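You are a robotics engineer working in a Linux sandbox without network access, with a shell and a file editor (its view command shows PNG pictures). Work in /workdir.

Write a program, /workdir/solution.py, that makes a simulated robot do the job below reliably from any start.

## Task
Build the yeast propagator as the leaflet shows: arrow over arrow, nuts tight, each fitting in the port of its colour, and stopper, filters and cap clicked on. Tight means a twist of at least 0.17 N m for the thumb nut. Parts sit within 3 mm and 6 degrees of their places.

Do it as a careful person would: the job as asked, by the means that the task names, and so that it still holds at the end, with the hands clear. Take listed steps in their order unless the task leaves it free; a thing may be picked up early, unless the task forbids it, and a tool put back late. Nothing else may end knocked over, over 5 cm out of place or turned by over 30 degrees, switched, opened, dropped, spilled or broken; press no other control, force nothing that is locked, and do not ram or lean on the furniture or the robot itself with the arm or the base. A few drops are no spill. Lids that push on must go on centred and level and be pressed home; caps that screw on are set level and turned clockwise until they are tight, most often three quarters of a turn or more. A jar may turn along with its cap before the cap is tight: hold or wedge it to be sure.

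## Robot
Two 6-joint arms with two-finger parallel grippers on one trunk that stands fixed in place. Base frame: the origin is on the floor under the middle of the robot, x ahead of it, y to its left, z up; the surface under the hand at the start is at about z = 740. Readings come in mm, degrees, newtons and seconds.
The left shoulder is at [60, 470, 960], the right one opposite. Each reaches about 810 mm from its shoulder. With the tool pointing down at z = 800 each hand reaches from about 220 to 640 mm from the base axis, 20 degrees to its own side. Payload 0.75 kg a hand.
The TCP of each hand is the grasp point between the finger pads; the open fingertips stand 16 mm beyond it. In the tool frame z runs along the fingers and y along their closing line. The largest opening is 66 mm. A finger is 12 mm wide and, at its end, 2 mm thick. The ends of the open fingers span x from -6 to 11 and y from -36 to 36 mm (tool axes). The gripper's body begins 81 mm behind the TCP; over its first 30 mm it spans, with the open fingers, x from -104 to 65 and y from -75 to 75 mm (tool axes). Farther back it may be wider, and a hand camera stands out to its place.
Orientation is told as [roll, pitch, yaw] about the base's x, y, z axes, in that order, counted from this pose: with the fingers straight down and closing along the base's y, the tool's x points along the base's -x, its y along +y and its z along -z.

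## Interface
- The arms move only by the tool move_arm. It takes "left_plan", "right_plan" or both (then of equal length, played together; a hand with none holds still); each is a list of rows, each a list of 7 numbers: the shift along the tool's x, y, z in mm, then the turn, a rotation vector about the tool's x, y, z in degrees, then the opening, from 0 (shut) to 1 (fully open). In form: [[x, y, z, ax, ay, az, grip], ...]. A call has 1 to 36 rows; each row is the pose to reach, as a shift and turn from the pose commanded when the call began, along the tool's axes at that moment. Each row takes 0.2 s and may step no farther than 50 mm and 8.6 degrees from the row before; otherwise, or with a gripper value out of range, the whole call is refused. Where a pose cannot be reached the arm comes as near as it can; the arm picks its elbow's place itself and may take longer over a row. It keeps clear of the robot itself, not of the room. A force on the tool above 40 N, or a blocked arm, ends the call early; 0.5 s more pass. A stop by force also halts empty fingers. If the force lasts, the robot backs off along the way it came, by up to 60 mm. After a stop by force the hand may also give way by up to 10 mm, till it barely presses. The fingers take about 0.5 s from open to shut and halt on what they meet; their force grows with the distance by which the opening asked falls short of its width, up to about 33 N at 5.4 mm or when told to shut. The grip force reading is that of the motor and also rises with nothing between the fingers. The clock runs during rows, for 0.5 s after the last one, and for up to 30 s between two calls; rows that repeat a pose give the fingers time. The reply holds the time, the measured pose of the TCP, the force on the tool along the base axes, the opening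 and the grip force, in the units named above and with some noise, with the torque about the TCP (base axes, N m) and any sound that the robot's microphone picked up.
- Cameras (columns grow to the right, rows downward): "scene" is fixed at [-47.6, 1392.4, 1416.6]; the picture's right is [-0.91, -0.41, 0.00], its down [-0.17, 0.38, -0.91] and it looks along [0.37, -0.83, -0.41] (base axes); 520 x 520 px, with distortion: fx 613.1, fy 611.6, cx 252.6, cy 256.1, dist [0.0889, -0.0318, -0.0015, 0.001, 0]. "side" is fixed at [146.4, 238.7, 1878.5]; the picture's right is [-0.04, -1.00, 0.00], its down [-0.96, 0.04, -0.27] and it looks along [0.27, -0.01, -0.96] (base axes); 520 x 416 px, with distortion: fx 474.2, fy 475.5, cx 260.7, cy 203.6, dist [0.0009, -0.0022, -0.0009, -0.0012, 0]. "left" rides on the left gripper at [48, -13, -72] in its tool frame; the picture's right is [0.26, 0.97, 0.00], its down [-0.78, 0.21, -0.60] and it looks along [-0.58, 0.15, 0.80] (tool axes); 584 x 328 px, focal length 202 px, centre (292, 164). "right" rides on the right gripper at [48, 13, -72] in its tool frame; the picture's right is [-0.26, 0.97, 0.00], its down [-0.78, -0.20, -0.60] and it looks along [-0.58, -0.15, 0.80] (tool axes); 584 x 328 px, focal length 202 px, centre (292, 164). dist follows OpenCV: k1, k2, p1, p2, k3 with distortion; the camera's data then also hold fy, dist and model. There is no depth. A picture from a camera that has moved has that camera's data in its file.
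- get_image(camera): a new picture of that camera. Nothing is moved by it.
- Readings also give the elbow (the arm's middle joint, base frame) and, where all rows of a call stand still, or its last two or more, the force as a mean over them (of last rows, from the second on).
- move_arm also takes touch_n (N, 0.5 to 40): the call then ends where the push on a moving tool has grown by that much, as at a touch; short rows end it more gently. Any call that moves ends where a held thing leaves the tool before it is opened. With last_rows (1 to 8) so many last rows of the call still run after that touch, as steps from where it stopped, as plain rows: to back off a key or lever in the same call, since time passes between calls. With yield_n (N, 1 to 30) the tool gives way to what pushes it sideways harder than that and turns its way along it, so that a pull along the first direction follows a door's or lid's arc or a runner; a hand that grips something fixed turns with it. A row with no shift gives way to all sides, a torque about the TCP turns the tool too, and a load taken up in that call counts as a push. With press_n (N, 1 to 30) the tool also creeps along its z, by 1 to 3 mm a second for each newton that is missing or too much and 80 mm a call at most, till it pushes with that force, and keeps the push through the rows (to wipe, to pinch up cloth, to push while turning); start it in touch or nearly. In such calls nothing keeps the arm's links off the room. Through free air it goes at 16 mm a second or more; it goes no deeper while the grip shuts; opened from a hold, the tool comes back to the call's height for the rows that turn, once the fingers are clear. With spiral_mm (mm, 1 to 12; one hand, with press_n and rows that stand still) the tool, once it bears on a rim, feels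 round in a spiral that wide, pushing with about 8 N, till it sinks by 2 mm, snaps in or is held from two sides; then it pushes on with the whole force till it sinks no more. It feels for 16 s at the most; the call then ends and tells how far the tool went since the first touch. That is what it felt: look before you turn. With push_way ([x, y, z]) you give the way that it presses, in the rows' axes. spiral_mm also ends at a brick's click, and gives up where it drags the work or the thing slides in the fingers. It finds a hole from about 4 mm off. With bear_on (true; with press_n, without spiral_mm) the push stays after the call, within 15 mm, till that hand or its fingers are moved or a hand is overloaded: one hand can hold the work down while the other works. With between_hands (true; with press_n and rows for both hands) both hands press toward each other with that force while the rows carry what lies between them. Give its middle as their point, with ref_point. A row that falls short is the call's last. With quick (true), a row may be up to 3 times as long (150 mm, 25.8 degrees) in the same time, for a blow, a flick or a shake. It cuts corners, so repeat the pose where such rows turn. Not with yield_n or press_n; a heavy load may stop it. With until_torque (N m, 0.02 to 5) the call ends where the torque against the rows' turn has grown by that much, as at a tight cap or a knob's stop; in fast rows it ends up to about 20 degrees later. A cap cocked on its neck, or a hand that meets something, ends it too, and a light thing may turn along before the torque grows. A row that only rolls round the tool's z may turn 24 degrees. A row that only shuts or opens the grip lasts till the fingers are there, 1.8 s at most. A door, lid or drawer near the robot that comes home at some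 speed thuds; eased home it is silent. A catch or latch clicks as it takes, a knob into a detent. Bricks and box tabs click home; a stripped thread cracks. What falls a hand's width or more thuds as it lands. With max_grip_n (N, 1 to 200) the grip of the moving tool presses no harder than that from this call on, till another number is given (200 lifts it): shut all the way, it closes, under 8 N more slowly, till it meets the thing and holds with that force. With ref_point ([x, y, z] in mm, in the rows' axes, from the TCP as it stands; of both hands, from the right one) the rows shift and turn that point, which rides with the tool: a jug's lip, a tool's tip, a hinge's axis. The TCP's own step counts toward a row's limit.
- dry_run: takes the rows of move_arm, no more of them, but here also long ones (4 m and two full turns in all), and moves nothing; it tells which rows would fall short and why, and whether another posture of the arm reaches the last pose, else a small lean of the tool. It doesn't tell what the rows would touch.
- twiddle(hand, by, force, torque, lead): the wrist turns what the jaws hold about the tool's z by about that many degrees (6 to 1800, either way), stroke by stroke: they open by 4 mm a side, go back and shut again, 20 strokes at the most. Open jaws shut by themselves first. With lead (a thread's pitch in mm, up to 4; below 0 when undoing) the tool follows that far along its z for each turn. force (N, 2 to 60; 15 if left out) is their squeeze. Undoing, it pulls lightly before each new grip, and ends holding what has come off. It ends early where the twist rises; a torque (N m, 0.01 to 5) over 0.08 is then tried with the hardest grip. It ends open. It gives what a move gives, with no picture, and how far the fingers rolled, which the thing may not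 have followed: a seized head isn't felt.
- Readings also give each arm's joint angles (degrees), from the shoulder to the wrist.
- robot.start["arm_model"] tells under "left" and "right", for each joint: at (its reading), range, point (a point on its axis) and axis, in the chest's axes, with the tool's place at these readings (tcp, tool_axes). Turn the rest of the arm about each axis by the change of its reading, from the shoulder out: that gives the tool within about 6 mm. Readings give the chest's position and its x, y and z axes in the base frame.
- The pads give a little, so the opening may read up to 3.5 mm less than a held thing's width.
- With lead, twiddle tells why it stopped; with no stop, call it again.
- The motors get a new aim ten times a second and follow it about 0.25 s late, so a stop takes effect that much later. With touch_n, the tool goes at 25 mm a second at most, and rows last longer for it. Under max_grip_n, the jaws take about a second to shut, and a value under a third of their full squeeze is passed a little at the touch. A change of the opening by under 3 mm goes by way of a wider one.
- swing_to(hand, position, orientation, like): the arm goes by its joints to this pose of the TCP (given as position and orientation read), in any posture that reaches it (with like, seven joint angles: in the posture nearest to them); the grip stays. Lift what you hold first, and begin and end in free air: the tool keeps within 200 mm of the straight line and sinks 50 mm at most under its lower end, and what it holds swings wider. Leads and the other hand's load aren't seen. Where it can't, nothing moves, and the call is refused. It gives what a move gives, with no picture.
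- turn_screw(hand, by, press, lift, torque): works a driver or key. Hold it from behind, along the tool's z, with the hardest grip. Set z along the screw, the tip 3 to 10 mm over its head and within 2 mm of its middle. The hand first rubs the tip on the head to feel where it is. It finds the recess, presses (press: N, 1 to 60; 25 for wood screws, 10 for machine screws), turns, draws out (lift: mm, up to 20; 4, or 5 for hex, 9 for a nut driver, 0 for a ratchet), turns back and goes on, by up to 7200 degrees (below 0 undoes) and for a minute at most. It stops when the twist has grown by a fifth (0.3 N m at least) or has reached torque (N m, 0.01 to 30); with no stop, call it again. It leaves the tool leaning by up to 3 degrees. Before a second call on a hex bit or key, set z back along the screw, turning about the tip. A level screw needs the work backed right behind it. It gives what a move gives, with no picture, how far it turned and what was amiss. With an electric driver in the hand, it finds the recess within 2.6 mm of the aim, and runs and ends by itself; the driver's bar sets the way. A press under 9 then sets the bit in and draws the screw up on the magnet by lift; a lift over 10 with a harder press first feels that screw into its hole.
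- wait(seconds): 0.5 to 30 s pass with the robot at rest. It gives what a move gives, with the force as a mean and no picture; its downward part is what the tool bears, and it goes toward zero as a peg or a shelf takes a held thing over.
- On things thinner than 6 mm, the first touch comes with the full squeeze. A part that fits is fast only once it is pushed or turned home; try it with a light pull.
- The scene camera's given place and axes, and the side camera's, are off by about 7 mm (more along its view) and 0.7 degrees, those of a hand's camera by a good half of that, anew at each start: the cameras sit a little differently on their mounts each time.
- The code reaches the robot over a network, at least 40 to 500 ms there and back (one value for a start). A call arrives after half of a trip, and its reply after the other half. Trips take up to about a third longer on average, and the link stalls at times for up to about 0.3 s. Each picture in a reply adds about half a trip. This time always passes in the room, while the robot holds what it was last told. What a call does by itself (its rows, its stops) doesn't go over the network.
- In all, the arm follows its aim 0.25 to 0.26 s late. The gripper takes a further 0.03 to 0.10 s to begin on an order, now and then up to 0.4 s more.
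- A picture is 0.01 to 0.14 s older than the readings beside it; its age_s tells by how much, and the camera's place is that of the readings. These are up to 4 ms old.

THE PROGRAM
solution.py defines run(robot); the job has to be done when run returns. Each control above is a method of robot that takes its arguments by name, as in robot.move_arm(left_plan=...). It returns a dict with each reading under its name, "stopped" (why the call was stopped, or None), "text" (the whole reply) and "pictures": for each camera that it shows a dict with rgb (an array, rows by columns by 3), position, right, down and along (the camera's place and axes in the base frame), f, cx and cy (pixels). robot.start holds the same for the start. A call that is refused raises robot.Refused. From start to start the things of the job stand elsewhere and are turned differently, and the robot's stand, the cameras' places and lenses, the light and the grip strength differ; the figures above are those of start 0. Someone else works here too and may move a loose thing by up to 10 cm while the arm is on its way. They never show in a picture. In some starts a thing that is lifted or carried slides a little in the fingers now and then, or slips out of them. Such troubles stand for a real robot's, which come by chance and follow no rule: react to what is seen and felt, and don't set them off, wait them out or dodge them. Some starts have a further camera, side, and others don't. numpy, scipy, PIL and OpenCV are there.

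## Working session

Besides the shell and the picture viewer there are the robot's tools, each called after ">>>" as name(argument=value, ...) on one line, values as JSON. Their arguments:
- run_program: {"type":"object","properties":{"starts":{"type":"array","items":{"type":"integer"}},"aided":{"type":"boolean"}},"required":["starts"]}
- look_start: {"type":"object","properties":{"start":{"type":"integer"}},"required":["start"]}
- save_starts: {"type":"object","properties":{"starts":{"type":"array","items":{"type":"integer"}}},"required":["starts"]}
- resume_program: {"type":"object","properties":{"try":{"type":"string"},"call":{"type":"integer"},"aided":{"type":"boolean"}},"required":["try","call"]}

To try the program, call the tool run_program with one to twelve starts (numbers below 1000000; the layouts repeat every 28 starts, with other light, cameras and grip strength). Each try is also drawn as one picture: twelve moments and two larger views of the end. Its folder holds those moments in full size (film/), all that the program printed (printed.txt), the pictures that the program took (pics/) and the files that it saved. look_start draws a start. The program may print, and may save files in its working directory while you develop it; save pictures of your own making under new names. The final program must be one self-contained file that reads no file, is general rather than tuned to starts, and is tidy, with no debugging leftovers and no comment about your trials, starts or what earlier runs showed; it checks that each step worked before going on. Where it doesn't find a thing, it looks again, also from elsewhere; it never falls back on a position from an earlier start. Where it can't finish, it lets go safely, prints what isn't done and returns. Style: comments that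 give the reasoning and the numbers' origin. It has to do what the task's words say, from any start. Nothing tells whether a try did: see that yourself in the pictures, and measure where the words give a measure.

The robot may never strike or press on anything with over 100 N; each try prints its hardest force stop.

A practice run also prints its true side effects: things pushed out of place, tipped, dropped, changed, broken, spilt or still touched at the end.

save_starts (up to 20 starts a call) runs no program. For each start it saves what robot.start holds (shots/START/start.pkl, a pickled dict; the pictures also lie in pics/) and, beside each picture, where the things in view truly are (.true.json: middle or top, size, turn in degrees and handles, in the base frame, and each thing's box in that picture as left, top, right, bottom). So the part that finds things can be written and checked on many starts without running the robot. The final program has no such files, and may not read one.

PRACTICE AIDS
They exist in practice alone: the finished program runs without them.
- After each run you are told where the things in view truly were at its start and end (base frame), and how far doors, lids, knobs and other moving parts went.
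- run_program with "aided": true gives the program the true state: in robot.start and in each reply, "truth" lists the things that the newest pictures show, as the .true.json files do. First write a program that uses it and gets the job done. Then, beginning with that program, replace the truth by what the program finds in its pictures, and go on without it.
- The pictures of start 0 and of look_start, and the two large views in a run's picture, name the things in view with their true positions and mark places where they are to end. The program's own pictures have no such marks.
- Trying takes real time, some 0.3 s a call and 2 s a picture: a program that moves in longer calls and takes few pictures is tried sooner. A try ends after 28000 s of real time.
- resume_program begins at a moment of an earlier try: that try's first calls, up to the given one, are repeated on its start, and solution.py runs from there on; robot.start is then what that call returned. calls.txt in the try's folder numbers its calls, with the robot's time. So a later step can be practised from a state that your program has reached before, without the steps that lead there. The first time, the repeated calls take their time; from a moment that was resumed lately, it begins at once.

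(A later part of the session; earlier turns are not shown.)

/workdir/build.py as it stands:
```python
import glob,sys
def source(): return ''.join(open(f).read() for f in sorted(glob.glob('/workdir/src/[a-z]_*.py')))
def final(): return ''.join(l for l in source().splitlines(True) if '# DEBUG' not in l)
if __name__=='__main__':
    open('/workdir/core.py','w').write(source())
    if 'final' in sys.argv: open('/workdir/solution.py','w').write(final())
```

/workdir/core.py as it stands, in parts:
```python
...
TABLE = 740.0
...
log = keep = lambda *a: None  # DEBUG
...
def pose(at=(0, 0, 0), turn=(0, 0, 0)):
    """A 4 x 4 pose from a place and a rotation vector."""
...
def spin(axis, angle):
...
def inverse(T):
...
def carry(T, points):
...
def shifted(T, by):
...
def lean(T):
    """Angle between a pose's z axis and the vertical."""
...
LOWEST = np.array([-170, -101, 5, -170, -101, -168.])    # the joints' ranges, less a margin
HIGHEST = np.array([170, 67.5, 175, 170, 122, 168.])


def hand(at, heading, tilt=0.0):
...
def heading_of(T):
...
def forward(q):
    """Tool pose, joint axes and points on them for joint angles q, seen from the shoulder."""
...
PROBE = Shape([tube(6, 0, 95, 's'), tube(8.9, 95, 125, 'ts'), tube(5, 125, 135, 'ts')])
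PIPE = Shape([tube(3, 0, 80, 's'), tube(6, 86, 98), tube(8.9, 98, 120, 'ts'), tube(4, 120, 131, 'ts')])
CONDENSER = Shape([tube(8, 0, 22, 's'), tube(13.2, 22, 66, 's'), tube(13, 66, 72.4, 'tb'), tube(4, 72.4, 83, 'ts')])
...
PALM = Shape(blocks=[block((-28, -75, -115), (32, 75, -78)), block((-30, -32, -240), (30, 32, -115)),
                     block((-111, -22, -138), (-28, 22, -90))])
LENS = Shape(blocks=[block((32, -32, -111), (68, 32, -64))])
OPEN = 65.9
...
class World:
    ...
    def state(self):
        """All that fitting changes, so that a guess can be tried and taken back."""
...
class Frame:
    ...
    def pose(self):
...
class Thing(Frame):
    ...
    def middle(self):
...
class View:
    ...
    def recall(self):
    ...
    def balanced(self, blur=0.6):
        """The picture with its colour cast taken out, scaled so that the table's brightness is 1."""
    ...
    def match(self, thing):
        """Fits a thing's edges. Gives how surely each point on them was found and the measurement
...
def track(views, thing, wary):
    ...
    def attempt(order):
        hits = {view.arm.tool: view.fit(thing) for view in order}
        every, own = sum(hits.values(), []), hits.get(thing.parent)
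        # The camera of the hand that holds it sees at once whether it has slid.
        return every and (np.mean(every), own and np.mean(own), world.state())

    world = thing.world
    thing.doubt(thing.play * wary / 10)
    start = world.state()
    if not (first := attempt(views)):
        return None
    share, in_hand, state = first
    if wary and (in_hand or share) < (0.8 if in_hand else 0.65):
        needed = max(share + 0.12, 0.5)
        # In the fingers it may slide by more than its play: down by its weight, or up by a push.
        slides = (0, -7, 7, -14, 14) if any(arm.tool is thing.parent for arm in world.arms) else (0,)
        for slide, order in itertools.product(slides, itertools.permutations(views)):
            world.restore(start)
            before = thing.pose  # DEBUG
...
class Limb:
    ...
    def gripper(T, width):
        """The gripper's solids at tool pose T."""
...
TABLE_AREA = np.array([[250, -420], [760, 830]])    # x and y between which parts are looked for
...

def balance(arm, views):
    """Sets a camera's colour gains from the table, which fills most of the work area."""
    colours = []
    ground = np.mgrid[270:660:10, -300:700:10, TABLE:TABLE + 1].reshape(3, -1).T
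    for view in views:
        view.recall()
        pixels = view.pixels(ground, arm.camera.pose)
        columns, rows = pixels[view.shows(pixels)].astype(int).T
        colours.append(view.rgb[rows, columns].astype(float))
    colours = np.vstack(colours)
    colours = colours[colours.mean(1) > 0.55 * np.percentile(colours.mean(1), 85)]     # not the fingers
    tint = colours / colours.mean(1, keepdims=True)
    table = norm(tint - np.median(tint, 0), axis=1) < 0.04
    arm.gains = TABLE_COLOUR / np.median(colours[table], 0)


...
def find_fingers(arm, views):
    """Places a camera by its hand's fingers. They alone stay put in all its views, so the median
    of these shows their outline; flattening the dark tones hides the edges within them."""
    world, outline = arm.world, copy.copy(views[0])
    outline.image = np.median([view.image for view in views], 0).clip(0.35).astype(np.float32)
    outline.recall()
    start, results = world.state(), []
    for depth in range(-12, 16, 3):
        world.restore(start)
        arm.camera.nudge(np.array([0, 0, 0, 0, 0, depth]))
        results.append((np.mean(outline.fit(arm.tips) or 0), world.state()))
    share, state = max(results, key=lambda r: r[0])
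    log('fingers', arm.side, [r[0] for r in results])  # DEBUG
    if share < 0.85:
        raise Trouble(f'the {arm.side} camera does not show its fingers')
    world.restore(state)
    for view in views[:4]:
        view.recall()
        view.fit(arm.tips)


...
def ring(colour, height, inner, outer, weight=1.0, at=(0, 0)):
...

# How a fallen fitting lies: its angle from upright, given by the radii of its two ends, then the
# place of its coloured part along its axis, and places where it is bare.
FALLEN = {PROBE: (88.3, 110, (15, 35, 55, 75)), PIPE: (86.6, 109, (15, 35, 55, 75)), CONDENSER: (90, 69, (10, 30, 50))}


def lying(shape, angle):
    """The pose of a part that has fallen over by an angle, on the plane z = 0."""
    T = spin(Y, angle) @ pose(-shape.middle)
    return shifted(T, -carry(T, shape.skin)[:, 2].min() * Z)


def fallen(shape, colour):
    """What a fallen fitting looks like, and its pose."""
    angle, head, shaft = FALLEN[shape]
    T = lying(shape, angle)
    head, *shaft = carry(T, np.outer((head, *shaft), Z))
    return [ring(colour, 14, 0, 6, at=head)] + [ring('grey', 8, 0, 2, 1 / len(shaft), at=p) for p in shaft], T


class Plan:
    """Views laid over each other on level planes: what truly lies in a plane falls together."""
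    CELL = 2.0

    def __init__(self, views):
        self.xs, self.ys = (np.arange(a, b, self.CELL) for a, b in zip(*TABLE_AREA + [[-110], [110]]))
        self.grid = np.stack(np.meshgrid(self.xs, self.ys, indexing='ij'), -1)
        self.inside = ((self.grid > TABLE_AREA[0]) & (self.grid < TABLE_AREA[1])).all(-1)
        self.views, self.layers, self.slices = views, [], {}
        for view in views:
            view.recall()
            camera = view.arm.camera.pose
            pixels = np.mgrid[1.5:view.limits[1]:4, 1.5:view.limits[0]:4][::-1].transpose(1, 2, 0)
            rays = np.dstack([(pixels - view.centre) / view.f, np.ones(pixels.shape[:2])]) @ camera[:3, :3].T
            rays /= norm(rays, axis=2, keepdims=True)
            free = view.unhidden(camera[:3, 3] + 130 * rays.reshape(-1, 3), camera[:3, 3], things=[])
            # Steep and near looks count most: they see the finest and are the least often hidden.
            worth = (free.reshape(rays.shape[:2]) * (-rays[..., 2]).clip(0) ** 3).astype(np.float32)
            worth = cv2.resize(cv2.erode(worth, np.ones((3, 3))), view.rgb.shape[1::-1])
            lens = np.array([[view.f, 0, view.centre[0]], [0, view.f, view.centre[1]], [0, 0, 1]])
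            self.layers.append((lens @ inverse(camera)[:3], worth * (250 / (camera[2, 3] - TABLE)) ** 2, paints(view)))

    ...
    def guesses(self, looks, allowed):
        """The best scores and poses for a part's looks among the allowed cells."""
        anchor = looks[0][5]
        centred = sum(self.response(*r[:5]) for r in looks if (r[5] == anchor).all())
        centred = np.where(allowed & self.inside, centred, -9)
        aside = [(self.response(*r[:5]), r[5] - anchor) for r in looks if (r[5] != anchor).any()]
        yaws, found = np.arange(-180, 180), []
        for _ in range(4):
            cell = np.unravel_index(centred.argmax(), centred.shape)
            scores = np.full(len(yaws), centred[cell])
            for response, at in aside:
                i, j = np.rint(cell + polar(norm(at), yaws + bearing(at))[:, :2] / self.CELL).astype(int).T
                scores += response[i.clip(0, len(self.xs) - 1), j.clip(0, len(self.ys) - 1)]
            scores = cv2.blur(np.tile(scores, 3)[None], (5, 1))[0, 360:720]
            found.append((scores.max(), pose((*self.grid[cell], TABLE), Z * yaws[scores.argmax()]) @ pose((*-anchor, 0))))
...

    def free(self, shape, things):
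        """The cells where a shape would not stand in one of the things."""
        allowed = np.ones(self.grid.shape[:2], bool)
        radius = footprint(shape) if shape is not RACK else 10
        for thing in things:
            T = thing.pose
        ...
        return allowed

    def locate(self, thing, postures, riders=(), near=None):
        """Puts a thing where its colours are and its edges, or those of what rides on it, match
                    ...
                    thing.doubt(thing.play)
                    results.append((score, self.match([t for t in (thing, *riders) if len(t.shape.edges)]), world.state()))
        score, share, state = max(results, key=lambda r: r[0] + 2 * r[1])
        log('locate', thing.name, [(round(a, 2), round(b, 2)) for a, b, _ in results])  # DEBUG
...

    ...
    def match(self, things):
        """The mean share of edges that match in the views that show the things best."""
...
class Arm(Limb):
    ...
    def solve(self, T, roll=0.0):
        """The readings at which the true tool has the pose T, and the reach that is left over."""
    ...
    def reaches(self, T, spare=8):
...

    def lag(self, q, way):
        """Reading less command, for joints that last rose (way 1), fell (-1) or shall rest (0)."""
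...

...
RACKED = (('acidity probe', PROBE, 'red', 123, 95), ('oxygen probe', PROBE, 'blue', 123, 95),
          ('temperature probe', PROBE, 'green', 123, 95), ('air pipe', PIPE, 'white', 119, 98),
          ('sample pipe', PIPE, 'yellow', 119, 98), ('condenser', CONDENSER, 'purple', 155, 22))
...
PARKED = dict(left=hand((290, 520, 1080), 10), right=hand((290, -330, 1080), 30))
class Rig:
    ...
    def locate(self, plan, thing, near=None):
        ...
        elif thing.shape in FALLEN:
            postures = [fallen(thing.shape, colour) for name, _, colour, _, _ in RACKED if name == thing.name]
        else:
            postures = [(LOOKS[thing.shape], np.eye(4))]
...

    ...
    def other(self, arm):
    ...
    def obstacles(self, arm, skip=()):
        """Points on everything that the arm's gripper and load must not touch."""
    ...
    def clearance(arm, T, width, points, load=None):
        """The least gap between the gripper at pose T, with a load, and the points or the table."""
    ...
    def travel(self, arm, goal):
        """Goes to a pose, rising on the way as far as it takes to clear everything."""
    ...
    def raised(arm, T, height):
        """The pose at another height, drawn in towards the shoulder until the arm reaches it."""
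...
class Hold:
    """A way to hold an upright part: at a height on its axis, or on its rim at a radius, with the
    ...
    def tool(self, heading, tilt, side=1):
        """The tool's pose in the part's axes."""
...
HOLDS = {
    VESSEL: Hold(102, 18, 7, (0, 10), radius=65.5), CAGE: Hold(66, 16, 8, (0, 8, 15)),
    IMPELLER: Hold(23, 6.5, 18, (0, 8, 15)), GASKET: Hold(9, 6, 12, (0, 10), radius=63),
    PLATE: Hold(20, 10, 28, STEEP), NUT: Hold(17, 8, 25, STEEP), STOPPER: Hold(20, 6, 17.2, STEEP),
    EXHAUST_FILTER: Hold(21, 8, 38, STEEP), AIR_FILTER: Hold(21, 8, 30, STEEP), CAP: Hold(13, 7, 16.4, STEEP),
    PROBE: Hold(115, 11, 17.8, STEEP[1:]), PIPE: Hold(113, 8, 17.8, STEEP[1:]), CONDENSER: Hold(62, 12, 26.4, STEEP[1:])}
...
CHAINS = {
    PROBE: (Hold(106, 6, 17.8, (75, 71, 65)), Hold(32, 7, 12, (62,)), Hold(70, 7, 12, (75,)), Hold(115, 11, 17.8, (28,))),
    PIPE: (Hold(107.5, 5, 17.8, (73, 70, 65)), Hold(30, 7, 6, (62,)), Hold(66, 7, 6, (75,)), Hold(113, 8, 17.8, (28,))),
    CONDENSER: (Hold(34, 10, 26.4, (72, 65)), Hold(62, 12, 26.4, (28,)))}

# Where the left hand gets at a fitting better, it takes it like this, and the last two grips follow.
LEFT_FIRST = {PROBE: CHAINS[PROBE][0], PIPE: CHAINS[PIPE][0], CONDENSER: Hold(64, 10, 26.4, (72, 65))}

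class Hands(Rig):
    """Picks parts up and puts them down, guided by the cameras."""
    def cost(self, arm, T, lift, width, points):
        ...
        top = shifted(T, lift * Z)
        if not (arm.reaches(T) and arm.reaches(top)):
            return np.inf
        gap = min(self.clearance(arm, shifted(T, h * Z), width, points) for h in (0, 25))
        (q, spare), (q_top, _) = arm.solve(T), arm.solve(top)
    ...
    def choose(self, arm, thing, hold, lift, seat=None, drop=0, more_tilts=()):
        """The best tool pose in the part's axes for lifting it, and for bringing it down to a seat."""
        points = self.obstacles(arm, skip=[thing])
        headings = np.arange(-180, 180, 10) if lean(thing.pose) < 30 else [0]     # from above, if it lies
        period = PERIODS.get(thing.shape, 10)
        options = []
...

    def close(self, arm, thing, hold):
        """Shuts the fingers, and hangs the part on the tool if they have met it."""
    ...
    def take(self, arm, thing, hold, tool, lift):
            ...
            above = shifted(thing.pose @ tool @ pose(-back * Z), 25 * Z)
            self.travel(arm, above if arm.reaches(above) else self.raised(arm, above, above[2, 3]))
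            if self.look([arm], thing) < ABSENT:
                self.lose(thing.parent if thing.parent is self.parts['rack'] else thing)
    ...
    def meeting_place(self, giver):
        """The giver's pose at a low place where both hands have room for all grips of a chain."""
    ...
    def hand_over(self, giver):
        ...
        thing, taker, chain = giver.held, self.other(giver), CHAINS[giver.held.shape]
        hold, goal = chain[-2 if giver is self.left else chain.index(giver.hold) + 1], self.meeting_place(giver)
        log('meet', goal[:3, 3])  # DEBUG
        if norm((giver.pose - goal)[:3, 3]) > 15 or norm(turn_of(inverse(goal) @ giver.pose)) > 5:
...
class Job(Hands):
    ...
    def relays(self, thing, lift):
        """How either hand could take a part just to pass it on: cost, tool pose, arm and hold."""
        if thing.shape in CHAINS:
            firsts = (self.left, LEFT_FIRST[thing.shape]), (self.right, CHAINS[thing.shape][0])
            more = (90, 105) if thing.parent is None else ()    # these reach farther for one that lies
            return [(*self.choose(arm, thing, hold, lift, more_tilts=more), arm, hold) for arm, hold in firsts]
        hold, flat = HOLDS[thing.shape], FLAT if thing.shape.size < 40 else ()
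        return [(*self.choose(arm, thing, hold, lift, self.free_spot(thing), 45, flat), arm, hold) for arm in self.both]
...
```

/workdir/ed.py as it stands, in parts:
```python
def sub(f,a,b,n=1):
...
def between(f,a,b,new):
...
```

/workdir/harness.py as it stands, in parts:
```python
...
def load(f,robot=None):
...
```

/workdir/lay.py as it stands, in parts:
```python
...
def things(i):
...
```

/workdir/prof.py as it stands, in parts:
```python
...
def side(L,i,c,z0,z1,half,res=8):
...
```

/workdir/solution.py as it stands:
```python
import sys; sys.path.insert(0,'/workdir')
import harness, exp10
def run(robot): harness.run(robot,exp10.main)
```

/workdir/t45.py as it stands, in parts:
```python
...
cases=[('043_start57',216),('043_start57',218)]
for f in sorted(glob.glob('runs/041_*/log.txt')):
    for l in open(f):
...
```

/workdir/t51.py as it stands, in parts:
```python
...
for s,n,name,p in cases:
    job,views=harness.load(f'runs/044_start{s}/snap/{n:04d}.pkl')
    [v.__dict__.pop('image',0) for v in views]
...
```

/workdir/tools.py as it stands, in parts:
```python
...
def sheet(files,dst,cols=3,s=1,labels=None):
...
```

View /workdir/v/a.png

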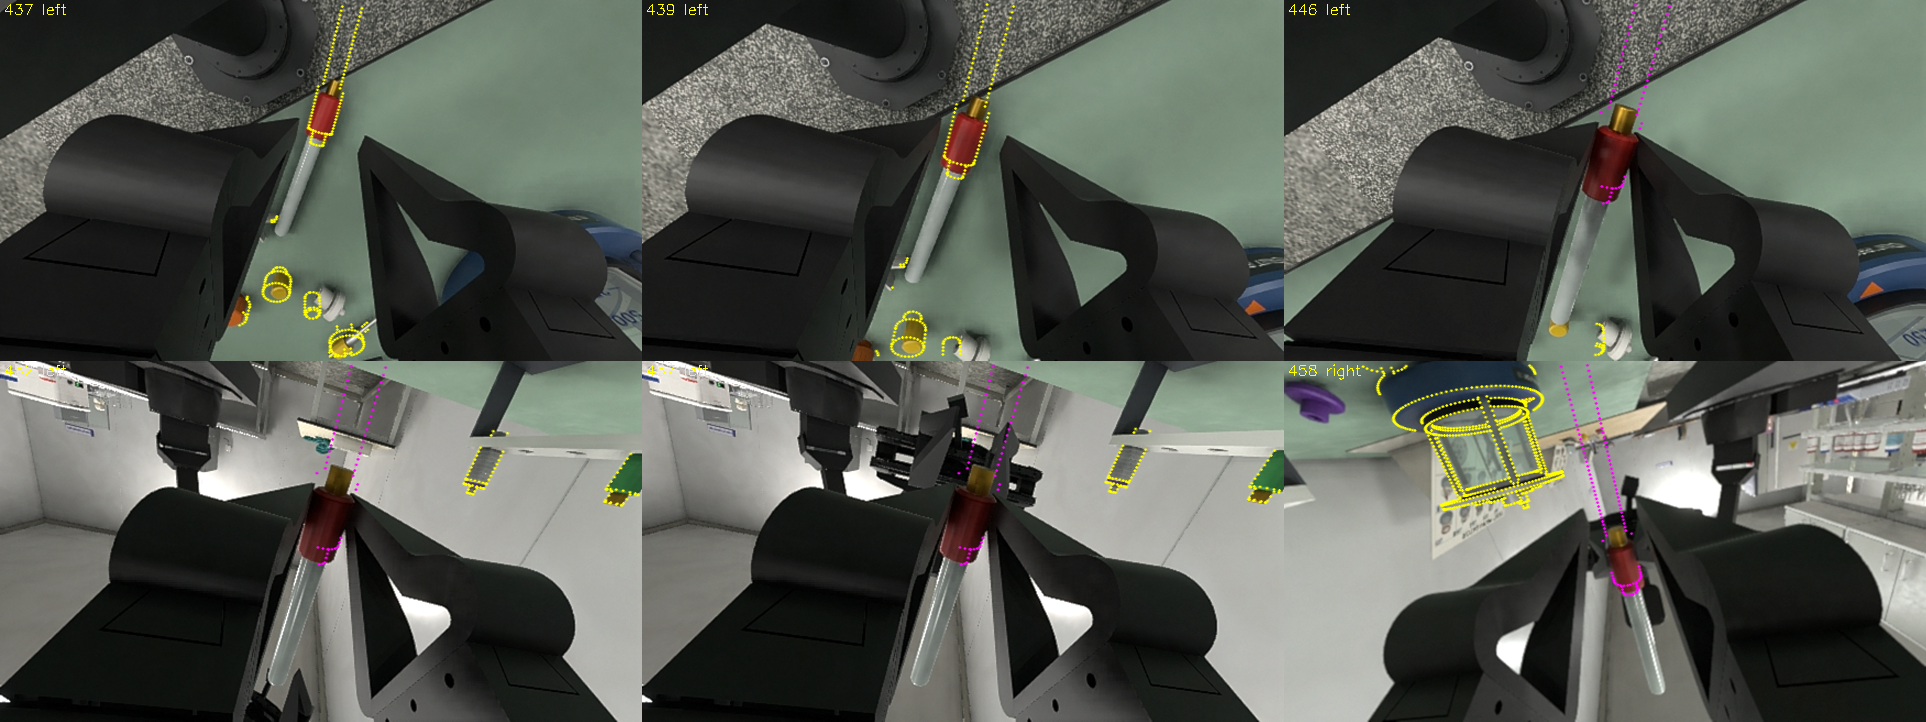

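```bash
cd /workdir; cp -r src src_old5; cat ed.py; cat > e_5.py <<'E'
from ed import *
between('e',"# How a fallen fitting lies","class Plan:",'''# How a fallen fitting lies: its angle from upright, given by the radii of its two ends, then the
# place and half length of its coloured part along its axis, and places where it is bare.
FALLEN = {PROBE: (88.3, 110, 15, (15, 35, 55, 75)), PIPE: (86.6, 109, 11, (15, 35, 55, 75)),
          CONDENSER: (90, 69, 3, (10, 30, 50))}


def lying(shape, angle):
    """The pose of a part that has fallen over by an angle, on the plane z = 0."""
    T = spin(Y, angle) @ pose(-shape.middle)
    return shifted(T, -carry(T, shape.skin)[:, 2].min() * Z)


def fallen(shape, colour):
    """Looks and pose of a fitting that lies on the table, and of one that has landed on its tip."""
    angle, head, half, shaft = FALLEN[shape]
    for T in (lying(shape, angle), np.eye(4)):
        top, *bare = carry(T, np.outer((head, *shaft), Z)).round() + 3 * Z
        looks = [ring(colour, top[2], 0, 6, at=top), ring(colour, top[2], half + 7, half + 14, -1, at=top)]
        # The floor beyond the table's edge is grey too, but also beside the shaft.
        yield looks + [ring('grey', p[2], inner, inner + 3, sign / len(bare), at=p)
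                       for p in bare for inner, sign in ((0, 1), (20, -1))], T


''')
sub('e',"""        self.inside = ((self.grid > TABLE_AREA[0]) & (self.grid < TABLE_AREA[1])).all(-1)
""","")
sub('e',"np.where(allowed & self.inside, centred, -9)","np.where(allowed, centred, -9)")
sub('e',"""        allowed = np.ones(self.grid.shape[:2], bool)
""","""        overhang = 50 * (shape in FALLEN)       # its head may stick out over the table's edge
        allowed = ((self.grid > TABLE_AREA[0] - overhang) & (self.grid < TABLE_AREA[1])).all(-1)
""")
sub('g',"""            postures = [fallen(thing.shape, colour) for name, _, colour, _, _ in RACKED if name == thing.name]
""","""            postures = fallen(thing.shape, next(colour for name, _, colour, _, _ in RACKED if name == thing.name))
""")
sub('f',"""    def lag(self, q, way):""","""    def meets_mount(self, T):
        \"\"\"Whether the robot would refuse a pose, since the gripper is too near the slab that it stands on.\"\"\"
        if T[0, 3] > 420:
            return False
        read = shifted(forward(self.solve(T)[0])[0], self.shoulder)
        return any((carry(read, shape.skin)[:, ::2] < MOUNT).all(1).any() for shape in (PALM, LENS))

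    def lag(self, q, way):""")
sub('a',"""HIGHEST = np.array([170, 67.5, 175, 170, 122, 168.])
""","""HIGHEST = np.array([170, 67.5, 175, 170, 122, 168.])
MOUNT = (165, 890)      # x and z up to which the robot keeps the gripper off its own slab
""")
sub('h',"""        if not (arm.reaches(T) and arm.reaches(top)):
            return np.inf
""","""        if not (arm.reaches(T) and arm.reaches(top)) or arm.meets_mount(T):
            return np.inf
""")
sub('h',"""            self.travel(arm, above if arm.reaches(above) else self.raised(arm, above, above[2, 3]))
""","""            above = shifted(above, 45 * Z) if arm.meets_mount(above) else above
            self.travel(arm, self.raised(arm, above, above[2, 3]))
""")
between('h',"# Where the left hand gets at a fitting better","class Hands(Rig):",'''# The first grips of the left and of the right hand, for a fitting that stands and for one that lies.
FIRST = {shape: (chain[:1], chain[:1]) for shape, chain in CHAINS.items()}
FIRST[CONDENSER] = (Hold(64, 10, 26.4, (72, 65)),), CHAINS[CONDENSER][:1]
LYING = {shape: (chain[:3], chain[:3]) for shape, chain in CHAINS.items()} | {CONDENSER: FIRST[CONDENSER]}


''')
sub('h',"""        headings = np.arange(-180, 180, 10) if lean(thing.pose) < 30 else [0]     # from above, if it lies
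""","""        headings = np.arange(-180, 180, 10)
""")
sub('h',"""    def close(self, arm, thing, hold):""","""    def choose_lying(self, arm, thing, hold, tilts):
        \"\"\"The same for a part that lies. The fingers come from above, rolled a little round the part
        if need be, and only as deep as the table lets them.\"\"\"
        points, options = self.obstacles(arm, skip=[thing]), [(np.inf, None)]
        tips = np.array([(x, side * (hold.opening / 2 + 2), 16) for x in (-1.3, 8.4) for side in (1, -1)])
        for tilt, roll in itertools.product(tilts, (0, -10, 10, -20, 20, -30, 30)):
            T = thing.pose @ hold.tool(roll, tilt)
            short = max(0, carry(T, tips)[:, 2].min() - TABLE, key=np.negative) / T[2, 2]
            if hold.depth - short > 2.5:
                T = T @ pose(-short * Z)
                cost = self.cost(arm, T, 45, hold.opening, points) + 8 / (hold.depth - short)
                options.append((cost + abs(tilt - tilts[0]) / 20 + abs(roll) / 10, inverse(thing.pose) @ T))
        log('choose lying', arm.side, thing.name, hold.height, min(o[0] for o in options))  # DEBUG
        return min(options, key=lambda o: o[0])

    def close(self, arm, thing, hold):""")
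sub('h',"short = max(0, carry(T, tips)[:, 2].min() - TABLE, key=np.negative) / T[2, 2]","short = min(0, carry(T, tips)[:, 2].min() - TABLE) / T[2, 2]")
sub('h',"""        hold, goal = chain[-2 if giver is self.left else chain.index(giver.hold) + 1], self.meeting_place(giver)
""","""        if taker is self.right:     # the highest grip on the shaft that is free
            hold = next(h for h in chain[-2::-1] if abs(h.height - giver.hold.height) > 20)
        else:
            hold = chain[1] if giver.hold is chain[0] else chain[-1]
        goal = self.meeting_place(giver)
""")
between('i',"        if thing.shape in CHAINS:\n            firsts","        hold, flat = HOLDS","""        if thing.shape in CHAINS and lean(thing.pose) > 30:
            return [(*self.choose_lying(arm, thing, hold, (75, 62, 50, 90, 105, 120)), arm, hold)
                    for arm, holds in zip(self.both, LYING[thing.shape]) for hold in holds]
        if thing.shape in CHAINS:
            return [(*self.choose(arm, thing, hold, lift), arm, hold) for arm, (hold,) in zip(self.both, FIRST[thing.shape])]
""")
E
python e_5.py && python build.py && cat > t52.py <<'E'
import harness,core as c,numpy as np,cv2,time,sys,re,glob
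from core import *
from multiprocessing import Pool
def one(a):
    s,n,name,truth=a; out=[]
    c.log=lambda *a:out.append(' '.join(map(harness.fmt,a)))
    job,views=harness.load(f'runs/044_start{s}/snap/{n:04d}.pkl')
    [v.__dict__.pop('image',0) for v in views]
    th=job.parts[name]; t=time.time()
    ok=job.locate(Plan(views),th,th.pose[:3,3] if len(views)<4 else None)
    r=f'{s} {n} {name} {len(views)} views found {ok} {th.middle.round()} lean {lean(th.pose):.0f} truth {truth} {time.time()-t:.1f}s\n   '+out[0]
    if ok:
        for a in job.both: a.read(a.solve(PARKED[a.side])[0],OPEN)
        r+='\n   '+' '.join(f'{w[2].side[0]}{w[3].height:.0f}:{w[0]:.1f}' for w in job.relays(th,45))
    return r
jobs=[]
for d in sorted(glob.glob('runs/044_start*')):
    s=d[-2:]; L=open(d+'/log.txt').read().split('\n'); k=0
    for i,l in enumerate(L):
        if ' DROP ' in l: k=0
        m=re.match(r' *(\d+) locate (\w+ probe|\w+ pipe|condenser)',l)
        if m and int(m[1])>100 and k<2:
            k+=1; tr=next(x for x in L[i:] if 'TRUTH' in x); res=next(x for x in L[i:] if 'RESULT' in x)
            if 'True' in res and k>1: continue
            jobs.append((s,int(m[1]),m[2],'ok' if 'True' in res else tr[tr.find('['):]))
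with Pool(8) as p:
    for r in p.imap(one,jobs): print(r)
E
nproc; python t52.py
```

```text
def sub(f,a,b,n=1):
    f=f if '/' in f else __import__('glob').glob(f'/workdir/src/{f}_*.py')[0]
    s=open(f).read(); assert s.count(a)>=1,(f,a); open(f,'w').write(s.replace(a,b,n))
def between(f,a,b,new):
    f=__import__('glob').glob(f'/workdir/src/{f}_*.py')[0]
    s=open(f).read(); i=s.index(a); j=s.index(b,i) if b else len(s); open(f,'w').write(s[:i]+new+s[j:])
2
52 211 air pipe 3 views found True [472.  35. 747.] lean 87 truth ok 2.8s
   locate air pipe [[1.34 0.84] [0.44 0.21] [0.31 0.23] [0.29 0.29] [0.25 0.10]]
   l108:25.6 l30:3.1 l66:29.3 r108:10.6 r30:inf r66:39.8
52 273 air pipe 3 views found True [392.  20. 747.] lean 87 truth ok 2.9s
   locate air pipe [[1.15 0.69] [0.91 0.42] [0.47 0.24] [0.35 0.41] [0.27 0.40] [0.25 0.06]]
   l108:11.5 l30:3.3 l66:18.2 r108:11.3 r30:6.6 r66:32.3
52 390 sample pipe 3 views found True [492.  56. 747.] lean 87 truth [492.00 57.00 747.00] 17.00 86 2.7s
   locate sample pipe [[1.39 0.82] [0.48 0.22] [0.35 0.12] [0.33 0.23] [0.24 0.20]]
   l108:28.1 l30:27.4 l66:33.4 r108:33.9 r30:inf r66:inf
52 435 acidity probe 3 views found True [283.  82. 748.] lean 88 truth [424.00 16.00 748.00] -145.00 88 2.7s
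   locate acidity probe [[1.35 0.76] [0.55 0.26] [0.26 0.20] [0.26 0.48] [0.26 0.26]]
   l106:6.9 l32:5.5 l70:5.3 r106:5.6 r32:5.9 r70:4.8
53 238 sample pipe 3 views found True [394. -71. 747.] lean 87 truth ok 2.4s
   locate sample pipe [[1.39 0.90] [0.41 0.23] [0.37 0.22] [0.26 0.21] [0.25 0.21]]
   l108:5.9 l30:4.9 l66:5.0 r108:6.7 r30:5.7 r66:4.9
53 312 sample pipe 3 views found True [370.  17. 747.] lean 87 truth ok 2.7s
   locate sample pipe [[1.19 0.83] [0.42 0.36] [0.31 0.23] [0.29 0.23] [0.24 0.32]]
   l108:3.8 l30:6.1 l66:3.2 r108:6.6 r30:10.8 r66:6.4
53 428 condenser 3 views found True [325.   4. 753.] lean 90 truth ok 2.4s
   locate condenser [[0.97 0.67] [0.76 0.39] [0.68 0.41] [0.60 0.31] [0.53 0.26] [0.47 0.81]]
   l64:2.9 r34:4.6
53 495 condenser 3 views found True [437. -30. 753.] lean 90 truth ok 2.4s
   locate condenser [[0.61 0.72] [0.56 0.56] [0.55 0.42] [0.55 0.26] [0.52 0.53]]
   l64:35.3 r34:3.3
53 580 air pipe 3 views found True [343.   1. 747.] lean 87 truth ok 2.7s
   locate air pipe [[1.29 0.86] [0.56 0.31] [0.49 0.74] [0.49 0.29] [0.44 0.33]]
   l108:3.8 l30:4.4 l66:3.6 r108:5.2 r30:5.7 r66:5.0
53 635 air pipe 2 views found True [293. -13. 747.] lean 87 truth [292.00 -11.00 747.00] -27.00 86 1.9s
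   locate air pipe [[1.00 0.81] [0.80 0.49]]
   l108:4.1 l30:3.9 l66:3.2 r108:7.0 r30:5.9 r66:5.2
53 647 air pipe 3 views found True [286. -22. 747.] lean 87 truth [292.00 -11.00 747.00] -27.00 86 2.3s
   locate air pipe [[1.23 0.62] [0.77 0.34] [0.49 0.19]]
   l108:4.1 l30:3.9 l66:3.1 r108:7.0 r30:5.9 r66:5.2
54 210 oxygen probe 3 views found True [338.  81. 748.] lean 88 truth ok 2.6s
   locate oxygen probe [[1.56 0.80] [1.38 0.71] [0.55 0.32] [0.53 0.23] [0.50 0.22] [0.48 0.17]]
   l106:5.7 l32:4.4 l70:4.2 r106:3.6 r32:3.0 r70:2.8
54 276 oxygen probe 3 views found True [434.  -0. 748.] lean 88 truth [433.00 2.00 748.00] 102.00 88 2.5s
   locate oxygen probe [[1.31 0.79] [1.14 0.69] [0.56 0.31] [0.54 0.35] [0.52 0.33] [0.48 0.38]]
   l106:12.9 l32:8.7 l70:27.1 r106:5.1 r32:7.1 r70:20.4
54 315 sample pipe 3 views found True [445.   6. 747.] lean 87 truth [301.00 -95.00 747.00] 155.00 86 2.8s
   locate sample pipe [[0.79 0.61] [0.55 0.30] [0.36 0.30] [0.34 0.30] [0.33 0.29]]
   l108:15.5 l30:34.7 l66:26.2 r108:7.5 r30:33.6 r66:12.1
54 360 condenser 3 views found True [384.  79. 753.] lean 90 truth [383.00 78.00 753.00] -37.00 90 2.3s
   locate condenser [[0.76 0.80] [0.52 0.48] [0.62 0.34] [0.61 0.32] [0.59 0.28] [0.56 0.29]]
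   l64:6.8 r34:3.2
55 224 temperature probe 3 views found True [227.  39. 808.] lean 0 truth [116.00 140.00 54.00] 41.00 88 2.7s
   locate temperature probe [[0.12 0.05] [0.09 0.06] [0.16 0.05] [0.20 0.07] [0.45 0.21] [0.41 0.64] [0.33 0.41] [0.27 0.65]]
   l106:1.0 r106:1.0
55 264 temperature probe 22 views found True [ 232. -454.  808.] lean 0 truth [116.00 140.00 54.00] 41.00 88 10.4s
   locate temperature probe [[0.16 0.07] [0.20 0.13] [0.16 0.14] [0.21 0.24] [0.41 0.19] [0.37 0.67] [0.35 0.64] [0.34 0.58]]
   l106:inf r106:3.1
55 535 condenser 3 views found True [442.  -4. 753.] lean 90 truth [441.00 -2.00 753.00] 98.00 90 2.3s
   locate condenser [[0.80 0.74] [0.52 0.39] [0.62 0.24] [0.59 0.21] [0.58 0.36] [0.49 0.37]]
   l64:10.8 r34:28.6
55 581 air pipe 3 views found True [274. -11. 747.] lean 87 truth [273.00 -10.00 747.00] 55.00 86 2.5s
   locate air pipe [[1.42 0.66] [0.81 0.26]]
   l108:7.7 l30:17.1 l66:5.6 r108:5.8 r30:15.6 r66:4.0
55 621 air pipe 22 views found True [274. -11. 747.] lean 87 truth [273.00 -10.00 747.00] 55.00 86 10.8s
   locate air pipe [[1.52 0.72] [0.63 0.56] [0.61 0.25] [0.56 0.57] [0.52 0.39]]
   l108:7.7 l30:16.6 l66:5.6 r108:5.8 r30:15.1 r66:4.0
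56 199 sample pipe 3 views found True [241.  -8. 806.] lean 0 truth [168.00 -38.00 53.00] -37.00 87 2.8s
   locate sample pipe [[0.81 0.36] [0.56 0.24] [0.39 0.16] [0.38 0.60] [0.37 0.64] [0.31 0.41]]
   l108:0.8 r108:1.1
56 239 sample pipe 22 views found False [362.  20. 949.] lean 2 truth [168.00 -38.00 53.00] -37.00 87 11.4s
   locate sample pipe [[0.75 0.34] [0.62 0.26] [0.52 0.24] [0.31 0.59] [0.29 0.61] [0.29 0.46] [0.28 0.59]]
56 511 temperature probe 3 views found True [416.  85. 808.] lean 0 truth [408.00 80.00 807.00] -43.00 0 2.3s
   locate temperature probe [[0.88 0.20] [0.84 0.79]]
   l106:0.1 r106:0.1
56 551 temperature probe 22 views found True [415.  85. 808.] lean 0 truth [408.00 80.00 807.00] -43.00 0 10.1s
   locate temperature probe [[0.38 0.20] [0.27 0.20] [0.22 0.00] [0.21 0.18] [0.81 0.88]]
   l106:0.1 r106:0.1
56 819 acidity probe 3 views found True [455.  43. 748.] lean 88 truth ok 2.5s
   locate acidity probe [[1.22 0.75] [1.07 0.72] [0.32 0.33] [0.31 0.33] [0.29 0.34] [0.19 0.27]]
   l106:26.4 l32:5.0 l70:11.9 r106:inf r32:20.1 r70:36.7
56 882 acidity probe 3 views found True [388. 136. 748.] lean 88 truth ok 2.5s
   locate acidity probe [[1.30 0.77] [0.36 0.31] [0.32 0.27] [0.30 0.10] [0.29 0.32]]
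   l106:6.3 l32:5.9 l70:6.5 r106:inf r32:inf r70:inf
57 207 sample pipe 3 views found True [540.  14. 747.] lean 87 truth ok 2.8s
   locate sample pipe [[1.00 0.33] [1.11 0.74] [0.40 0.21] [0.32 0.12] [0.30 0.30] [0.29 0.21]]
   l108:25.0 l30:inf l66:39.6 r108:33.5 r30:inf r66:inf
57 256 sample pipe 2 views found False [ 332.   41. 1002.] lean 3 truth [287.00 3.00 32.00] 68.00 63 2.0s
   locate sample pipe [[0.70 0.40] [0.32 0.23] [0.31 0.53] [0.26 0.45] [0.26 0.44]]
57 296 sample pipe 21 views found False [ 332.   41. 1002.] lean 3 truth [287.00 3.00 32.00] 68.00 63 10.6s
   locate sample pipe [[1.07 0.37] [0.32 0.51] [0.30 0.46] [0.30 0.26] [0.29 0.41]]
57 567 oxygen probe 3 views found True [370. 240. 748.] lean 88 truth ok 2.7s
   locate oxygen probe [[1.62 0.58] [1.43 0.58] [0.62 0.27] [0.53 0.24] [0.42 0.17] [0.37 0.27]]
   l106:6.2 l32:5.4 l70:5.2 r106:inf r32:inf r70:inf
57 641 oxygen probe 3 views found True [271.  25. 748.] lean 88 truth [264.00 27.00 748.00] 99.00 88 2.5s
   locate oxygen probe [[1.34 0.70] [0.54 0.47] [0.37 0.46] [0.31 0.44] [0.28 0.49]]
   l106:6.6 l32:25.2 l70:5.4 r106:8.1 r32:25.6 r70:6.5
57 681 oxygen probe 22 views found True [272.  19. 748.] lean 88 truth [264.00 27.00 748.00] 99.00 88 10.1s
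   locate oxygen probe [[1.53 0.56] [0.61 0.54] [0.48 0.36] [0.46 0.18] [0.45 0.50]]
   l106:6.3 l32:22.5 l70:6.1 r106:8.2 r32:23.0 r70:7.2
57 952 air pipe 3 views found True [312.  17. 747.] lean 87 truth [306.00 20.00 747.00] -75.00 86 2.5s
   locate air pipe [[1.08 0.70] [0.86 0.33] [0.56 0.14]]
   l108:5.8 l30:7.1 l66:22.5 r108:6.6 r30:8.9 r66:28.9
57 992 air pipe 22 views found True [312.  17. 747.] lean 87 truth [306.00 20.00 747.00] -75.00 86 10.7s
   locate air pipe [[1.08 0.69] [0.60 0.33] [0.50 0.40] [0.48 0.27] [0.48 0.23]]
   l108:5.8 l30:7.2 l66:23.0 r108:6.5 r30:8.9 r66:28.4
58 205 sample pipe 3 views found True [367.  47. 747.] lean 87 truth ok 2.4s
   locate sample pipe [[1.42 0.77] [0.41 0.20] [0.41 0.62] [0.41 0.66] [0.36 0.29]]
   l108:6.8 l30:5.6 l66:6.0 r108:4.0 r30:2.7 r66:3.1
58 284 sample pipe 3 views found True [368. -96. 747.] lean 87 truth ok 2.3s
   locate sample pipe [[1.35 0.84] [0.66 0.40]]
   l108:28.4 l30:8.1 l66:10.1 r108:18.0 r30:3.3 r66:2.5
58 400 air pipe 3 views found True [333.   7. 747.] lean 87 truth [334.00 7.00 747.00] -109.00 86 2.3s
   locate air pipe [[1.41 0.77] [0.99 0.28]]
   l108:5.6 l30:5.4 l66:4.7 r108:4.9 r30:4.7 r66:3.9
58 498 condenser 3 views found False [389.  29. 908.] lean 1 truth [437.00 -136.00 753.00] -43.00 90 2.4s
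   locate condenser [[0.16 0.06] [0.06 0.10] [0.06 0.09] [0.21 0.19] [0.75 0.33] [0.56 0.26] [0.49 0.27]]
58 511 condenser 3 views found False [218.  67. 753.] lean 90 truth [437.00 -136.00 753.00] -43.00 90 2.4s
   locate condenser [[0.19 0.54] [0.16 0.55] [0.11 0.53] [0.17 0.50] [0.47 0.31] [0.25 0.37] [0.25 0.63] [0.21 0.48]]
59 216 air pipe 3 views found True [402.  20. 747.] lean 87 truth ok 2.6s
   locate air pipe [[1.31 0.61] [0.46 0.20] [0.37 0.26] [0.33 0.34] [0.32 0.29]]
   l108:4.7 l30:30.2 l66:25.0 r108:7.0 r30:inf r66:23.9
59 271 air pipe 3 views found True [367. 116. 747.] lean 87 truth ok 2.4s
   locate air pipe [[1.28 0.85] [1.04 0.73] [1.04 0.20]]
   l108:4.5 l30:4.3 l66:3.5 r108:7.5 r30:10.0 r66:6.7
59 374 sample pipe 3 views found True [403. 125. 747.] lean 87 truth [402.00 125.00 747.00] -28.00 86 2.5s
   locate sample pipe [[1.31 0.80] [0.56 0.42] [0.45 0.55] [0.39 0.26] [0.30 0.33]]
   l108:7.5 l30:5.3 l66:6.6 r108:inf r30:11.9 r66:5.7
59 413 acidity probe 3 views found True [511. 119. 748.] lean 88 truth [511.00 132.00 771.00] 150.00 67 2.6s
   locate acidity probe [[0.64 0.79] [0.46 0.25] [0.45 0.21] [0.37 0.29] [0.35 0.28]]
   l106:108.4 l32:53.5 l70:51.9 r106:inf r32:inf r70:inf
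60 199 condenser 3 views found True [385.  74. 753.] lean 90 truth ok 2.3s
   locate condenser [[0.78 0.83] [0.53 0.52] [0.68 0.28] [0.64 0.42] [0.64 0.55] [0.61 0.48]]
   l64:2.5 r34:7.0
60 259 condenser 3 views found True [330. 138. 753.] lean 90 truth ok 2.0s
   locate condenser [[0.65 0.88] [0.64 0.61] [0.63 0.42] [0.58 0.43] [0.55 0.33]]
   l64:4.7 r34:3.5
60 359 oxygen probe 3 views found True [309. 106. 748.] lean 88 truth [303.00 109.00 748.00] -124.00 88 2.4s
   locate oxygen probe [[1.59 0.80] [1.38 0.69] [0.46 0.26] [0.40 0.34] [0.40 0.14] [0.39 0.18]]
   l106:5.9 l32:5.2 l70:5.1 r106:inf r32:12.6 r70:7.1
60 456 temperature probe 3 views found True [337.  70. 808.] lean 0 truth [332.00 74.00 807.00] -47.00 0 2.5s
   locate temperature probe [[0.48 0.32] [0.52 0.28] [0.38 0.15] [0.49 0.36] [0.79 0.86]]
   l106:0.1 r106:0.1
60 496 temperature probe 22 views found True [337.  70. 808.] lean 0 truth [332.00 74.00 807.00] -47.00 0 5.8s
   locate temperature probe [[0.34 0.12] [0.27 0.17] [0.37 0.22] [0.19 0.30] [0.68 0.87]]
   l106:0.1 r106:0.1
62 226 oxygen probe 3 views found True [465.  84. 748.] lean 88 truth [470.00 83.00 748.00] 121.00 88 2.6s
   locate oxygen probe [[1.40 0.59] [1.15 0.40] [0.46 0.23] [0.44 0.43] [0.41 0.25] [0.39 0.14]]
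   l106:18.7 l32:7.2 l70:32.0 r106:inf r32:7.1 r70:35.7
62 272 temperature probe 3 views found True [405.  72. 808.] lean 0 truth [410.00 71.00 807.00] -109.00 0 2.2s
   locate temperature probe [[0.67 0.23] [0.51 0.17] [0.70 0.83]]
   l106:0.0 r106:0.1
62 312 temperature probe 22 views found True [405.  72. 808.] lean 0 truth [410.00 71.00 807.00] -109.00 0 6.2s
   locate temperature probe [[0.45 0.18] [0.27 0.10] [0.23 0.13] [0.27 0.39] [0.71 0.85]]
   l106:0.0 r106:0.1
62 587 condenser 3 views found True [504. 122. 753.] lean 90 truth [509.00 119.00 753.00] 91.00 90 2.5s
   locate condenser [[0.48 0.61] [0.27 0.20] [0.45 0.40] [0.35 0.56] [0.54 0.25] [0.48 0.26] [0.47 0.29] [0.46 0.41]]
   l64:58.6 r34:inf
62 626 condenser 22 views found True [504. 121. 753.] lean 90 truth [509.00 119.00 753.00] 91.00 90 4.3s
   locate condenser [[0.63 0.63] [0.46 0.35] [0.49 0.36] [0.44 0.37] [0.43 0.37] [0.42 0.29]]
   l64:67.2 r34:inf
```

```bash
cd /workdir; cat > e_6.py <<'E'
from ed import *
sub('e',"""        overhang = 50 * (shape in FALLEN)       # its head may stick out over the table's edge
        allowed = ((self.grid > TABLE_AREA[0] - overhang) & (self.grid < TABLE_AREA[1])).all(-1)
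""","""        allowed = on_table(self.grid, 50 * (shape in FALLEN))       # a head may stick out over the edge
""")
sub('e',"""def balance(arm, views):""","""def on_table(points, margin=0.0):
    return ((points[..., :2] > TABLE_AREA[0] - margin) & (points[..., :2] < TABLE_AREA[1] + margin)).all(-1)


def balance(arm, views):""")
sub('e',"""        start, results = world.state(), []
        for looks, rest in postures:""","""        start = world.state()
        results = [(0, 0, start)]
        for looks, rest in postures:""")
sub('e',"""                    results.append((score, self.match([t for t in (thing, *riders) if len(t.shape.edges)]), world.state()))
""","""                    if on_table(thing.middle):      # the speckled floor has edges everywhere
                        results.append((score, self.match([t for t in (thing, *riders) if len(t.shape.edges)]), world.state()))
""")
E
python e_6.py; python build.py; cat > t53.py <<'E'
import harness,core as c,numpy as np
from core import *
c.log=lambda *a:None
job,views=harness.load('runs/044_start59/snap/0374.pkl')
for a in job.both: a.read(a.solve(PARKED[a.side])[0],OPEN)
for name in ('oxygen probe','condenser'):
  th=job.parts[name]
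  if th not in job.world.things: job.world.things.append(th)
  for arm,holds in zip(job.both,LYING[th.shape]):
    for hold in holds:
      row=[]
      for tilt in (50,62,75,90,105,120):
        th.parent=arm.tool; th.local=inverse(hold.tool(10,tilt)); arm.held=th; arm.hold=hold
        G=job.meeting_place(arm); taker=job.other(arm); chain=CHAINS[th.shape]
        h2=next(h for h in chain[-2::-1] if abs(h.height - hold.height) > 20) if taker is job.right else (chain[1] if hold is chain[0] else chain[-1])
        T=G@th.local@h2.tool(heading_of(inverse(th.local))+180,h2.tilts[0])
        hull=np.vstack([carry(P,s.skin) for s,P in arm.gripper(G,hold.width)+[(LENS,G)]])
        row.append(f'{tilt}:{int(arm.reaches(G,30))}{int(taker.reaches(T,30))} {job.clearance(taker,T,h2.opening,hull):.0f} z{G[2,3]:.0f}')
        arm.held=None
      print(name,arm.side,hold.height,'->',h2.height,row)
  th.parent=None
E
python t53.py; python - <<'E'
import sys; sys.argv=['x']
src=open('/workdir/t52.py').read().split('jobs=[]')[0]; exec(src)
for a in [('58',551,'condenser',''),('55',224,'temperature probe',''),('55',264,'temperature probe',''),('56',199,'sample pipe',''),('57',296,'sample pipe',''),('57',641,'oxygen probe','')]: print(one(a))
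E
```

```text
oxygen probe left 106 -> 70 ['50:11 16 z941', '62:11 16 z939', '75:11 16 z938', '90:11 16 z935', '105:11 17 z932', '120:11 13 z970']
oxygen probe left 32 -> 70 ['50:11 5 z866', '62:11 9 z865', '75:11 13 z863', '90:11 18 z901', '105:11 22 z899', '120:11 24 z936']
oxygen probe left 70 -> 32 ['50:11 13 z904', '62:11 12 z903', '75:11 11 z901', '90:11 11 z899', '105:11 12 z897', '120:11 13 z974']
oxygen probe right 106 -> 32 ['50:11 31 z941', '62:11 30 z939', '75:11 30 z938', '90:11 31 z935', '105:11 32 z932', '120:11 29 z1010']
oxygen probe right 32 -> 115 ['50:11 7 z866', '62:11 33 z865', '75:11 48 z863', '90:11 50 z901', '105:11 50 z899', '120:01 50 z856']
oxygen probe right 70 -> 115 ['50:11 -7 z904', '62:11 11 z903', '75:11 19 z901', '90:11 23 z899', '105:11 21 z897', '120:11 21 z1014']
condenser left 64 -> 34 ['50:11 6 z932', '62:11 6 z931', '75:11 6 z930', '90:11 7 z929', '105:11 8 z927', '120:11 7 z965']
condenser right 34 -> 62 ['50:11 -18 z902', '62:11 3 z901', '75:11 4 z900', '90:11 6 z899', '105:11 7 z897', '120:11 6 z1015']
58 551 condenser 22 views found True [ 437. -138.  753.] lean 90 truth  2.1s
   locate condenser [[0 0] [0.95 0.29] [0.81 0.29] [1.01 0.60] [0.59 0.17] [0.56 0.30] [0.53 0.29] [0.53 0.22]]
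   l64:inf r34:6.2
55 224 temperature probe 3 views found False [360.  47. 909.] lean 4 truth  0.7s
   locate temperature probe [[0 0] [0.12 0.05] [0.09 0.06] [0.16 0.05] [0.20 0.07] [0.45 0.21]]
55 264 temperature probe 22 views found False [360.  47. 909.] lean 4 truth  2.7s
   locate temperature probe [[0 0] [0.16 0.07] [0.20 0.13] [0.16 0.14] [0.21 0.24] [0.41 0.19]]
56 199 sample pipe 3 views found False [362.  20. 949.] lean 2 truth  0.6s
   locate sample pipe [[0 0] [0.81 0.36] [0.56 0.24] [0.39 0.16]]
57 296 sample pipe 21 views found False [ 332.   41. 1002.] lean 3 truth  2.5s
   locate sample pipe [[0 0] [1.07 0.37]]
57 641 oxygen probe 3 views found True [271.  25. 748.] lean 88 truth  0.6s
   locate oxygen probe [[0 0] [1.34 0.70] [0.31 0.44]]
   l106:6.6 l32:25.2 l70:5.4 r106:8.1 r32:25.6 r70:6.5
```

```bash
cd /workdir; cat > t54.py <<'E'
import harness,core as c,numpy as np,cv2,time,sys,glob,re
from core import *
from tools import sheet
ims=[];lab=[]
for d in sorted(glob.glob('runs/044_start*')):
    for l in open(d+'/log.txt'):
        m=re.match(r' *(\d+) SMALL',l)
        if not m: continue
        f=next(f for f in sorted(glob.glob(d+'/snap/[0-9]*.pkl')) if int(f[-8:-4])>=int(m[1]))
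        job,(views,(th,ts))=harness.load(f)
        [v.__dict__.pop('image',0) for v in views]
        v=views[1]; v.recall()
        im=(v.balanced(.2)[...,::-1]*130).clip(0,255).astype(np.uint8)[:230,130:450]
        ims.append(im); lab.append(f'{d[-2:]} {f[-8:-4]} {th.name} {len(views)}')
sheet(ims,'v/a.png',6,1,lab)
E
python t54.py
```

```text
(no output)
```

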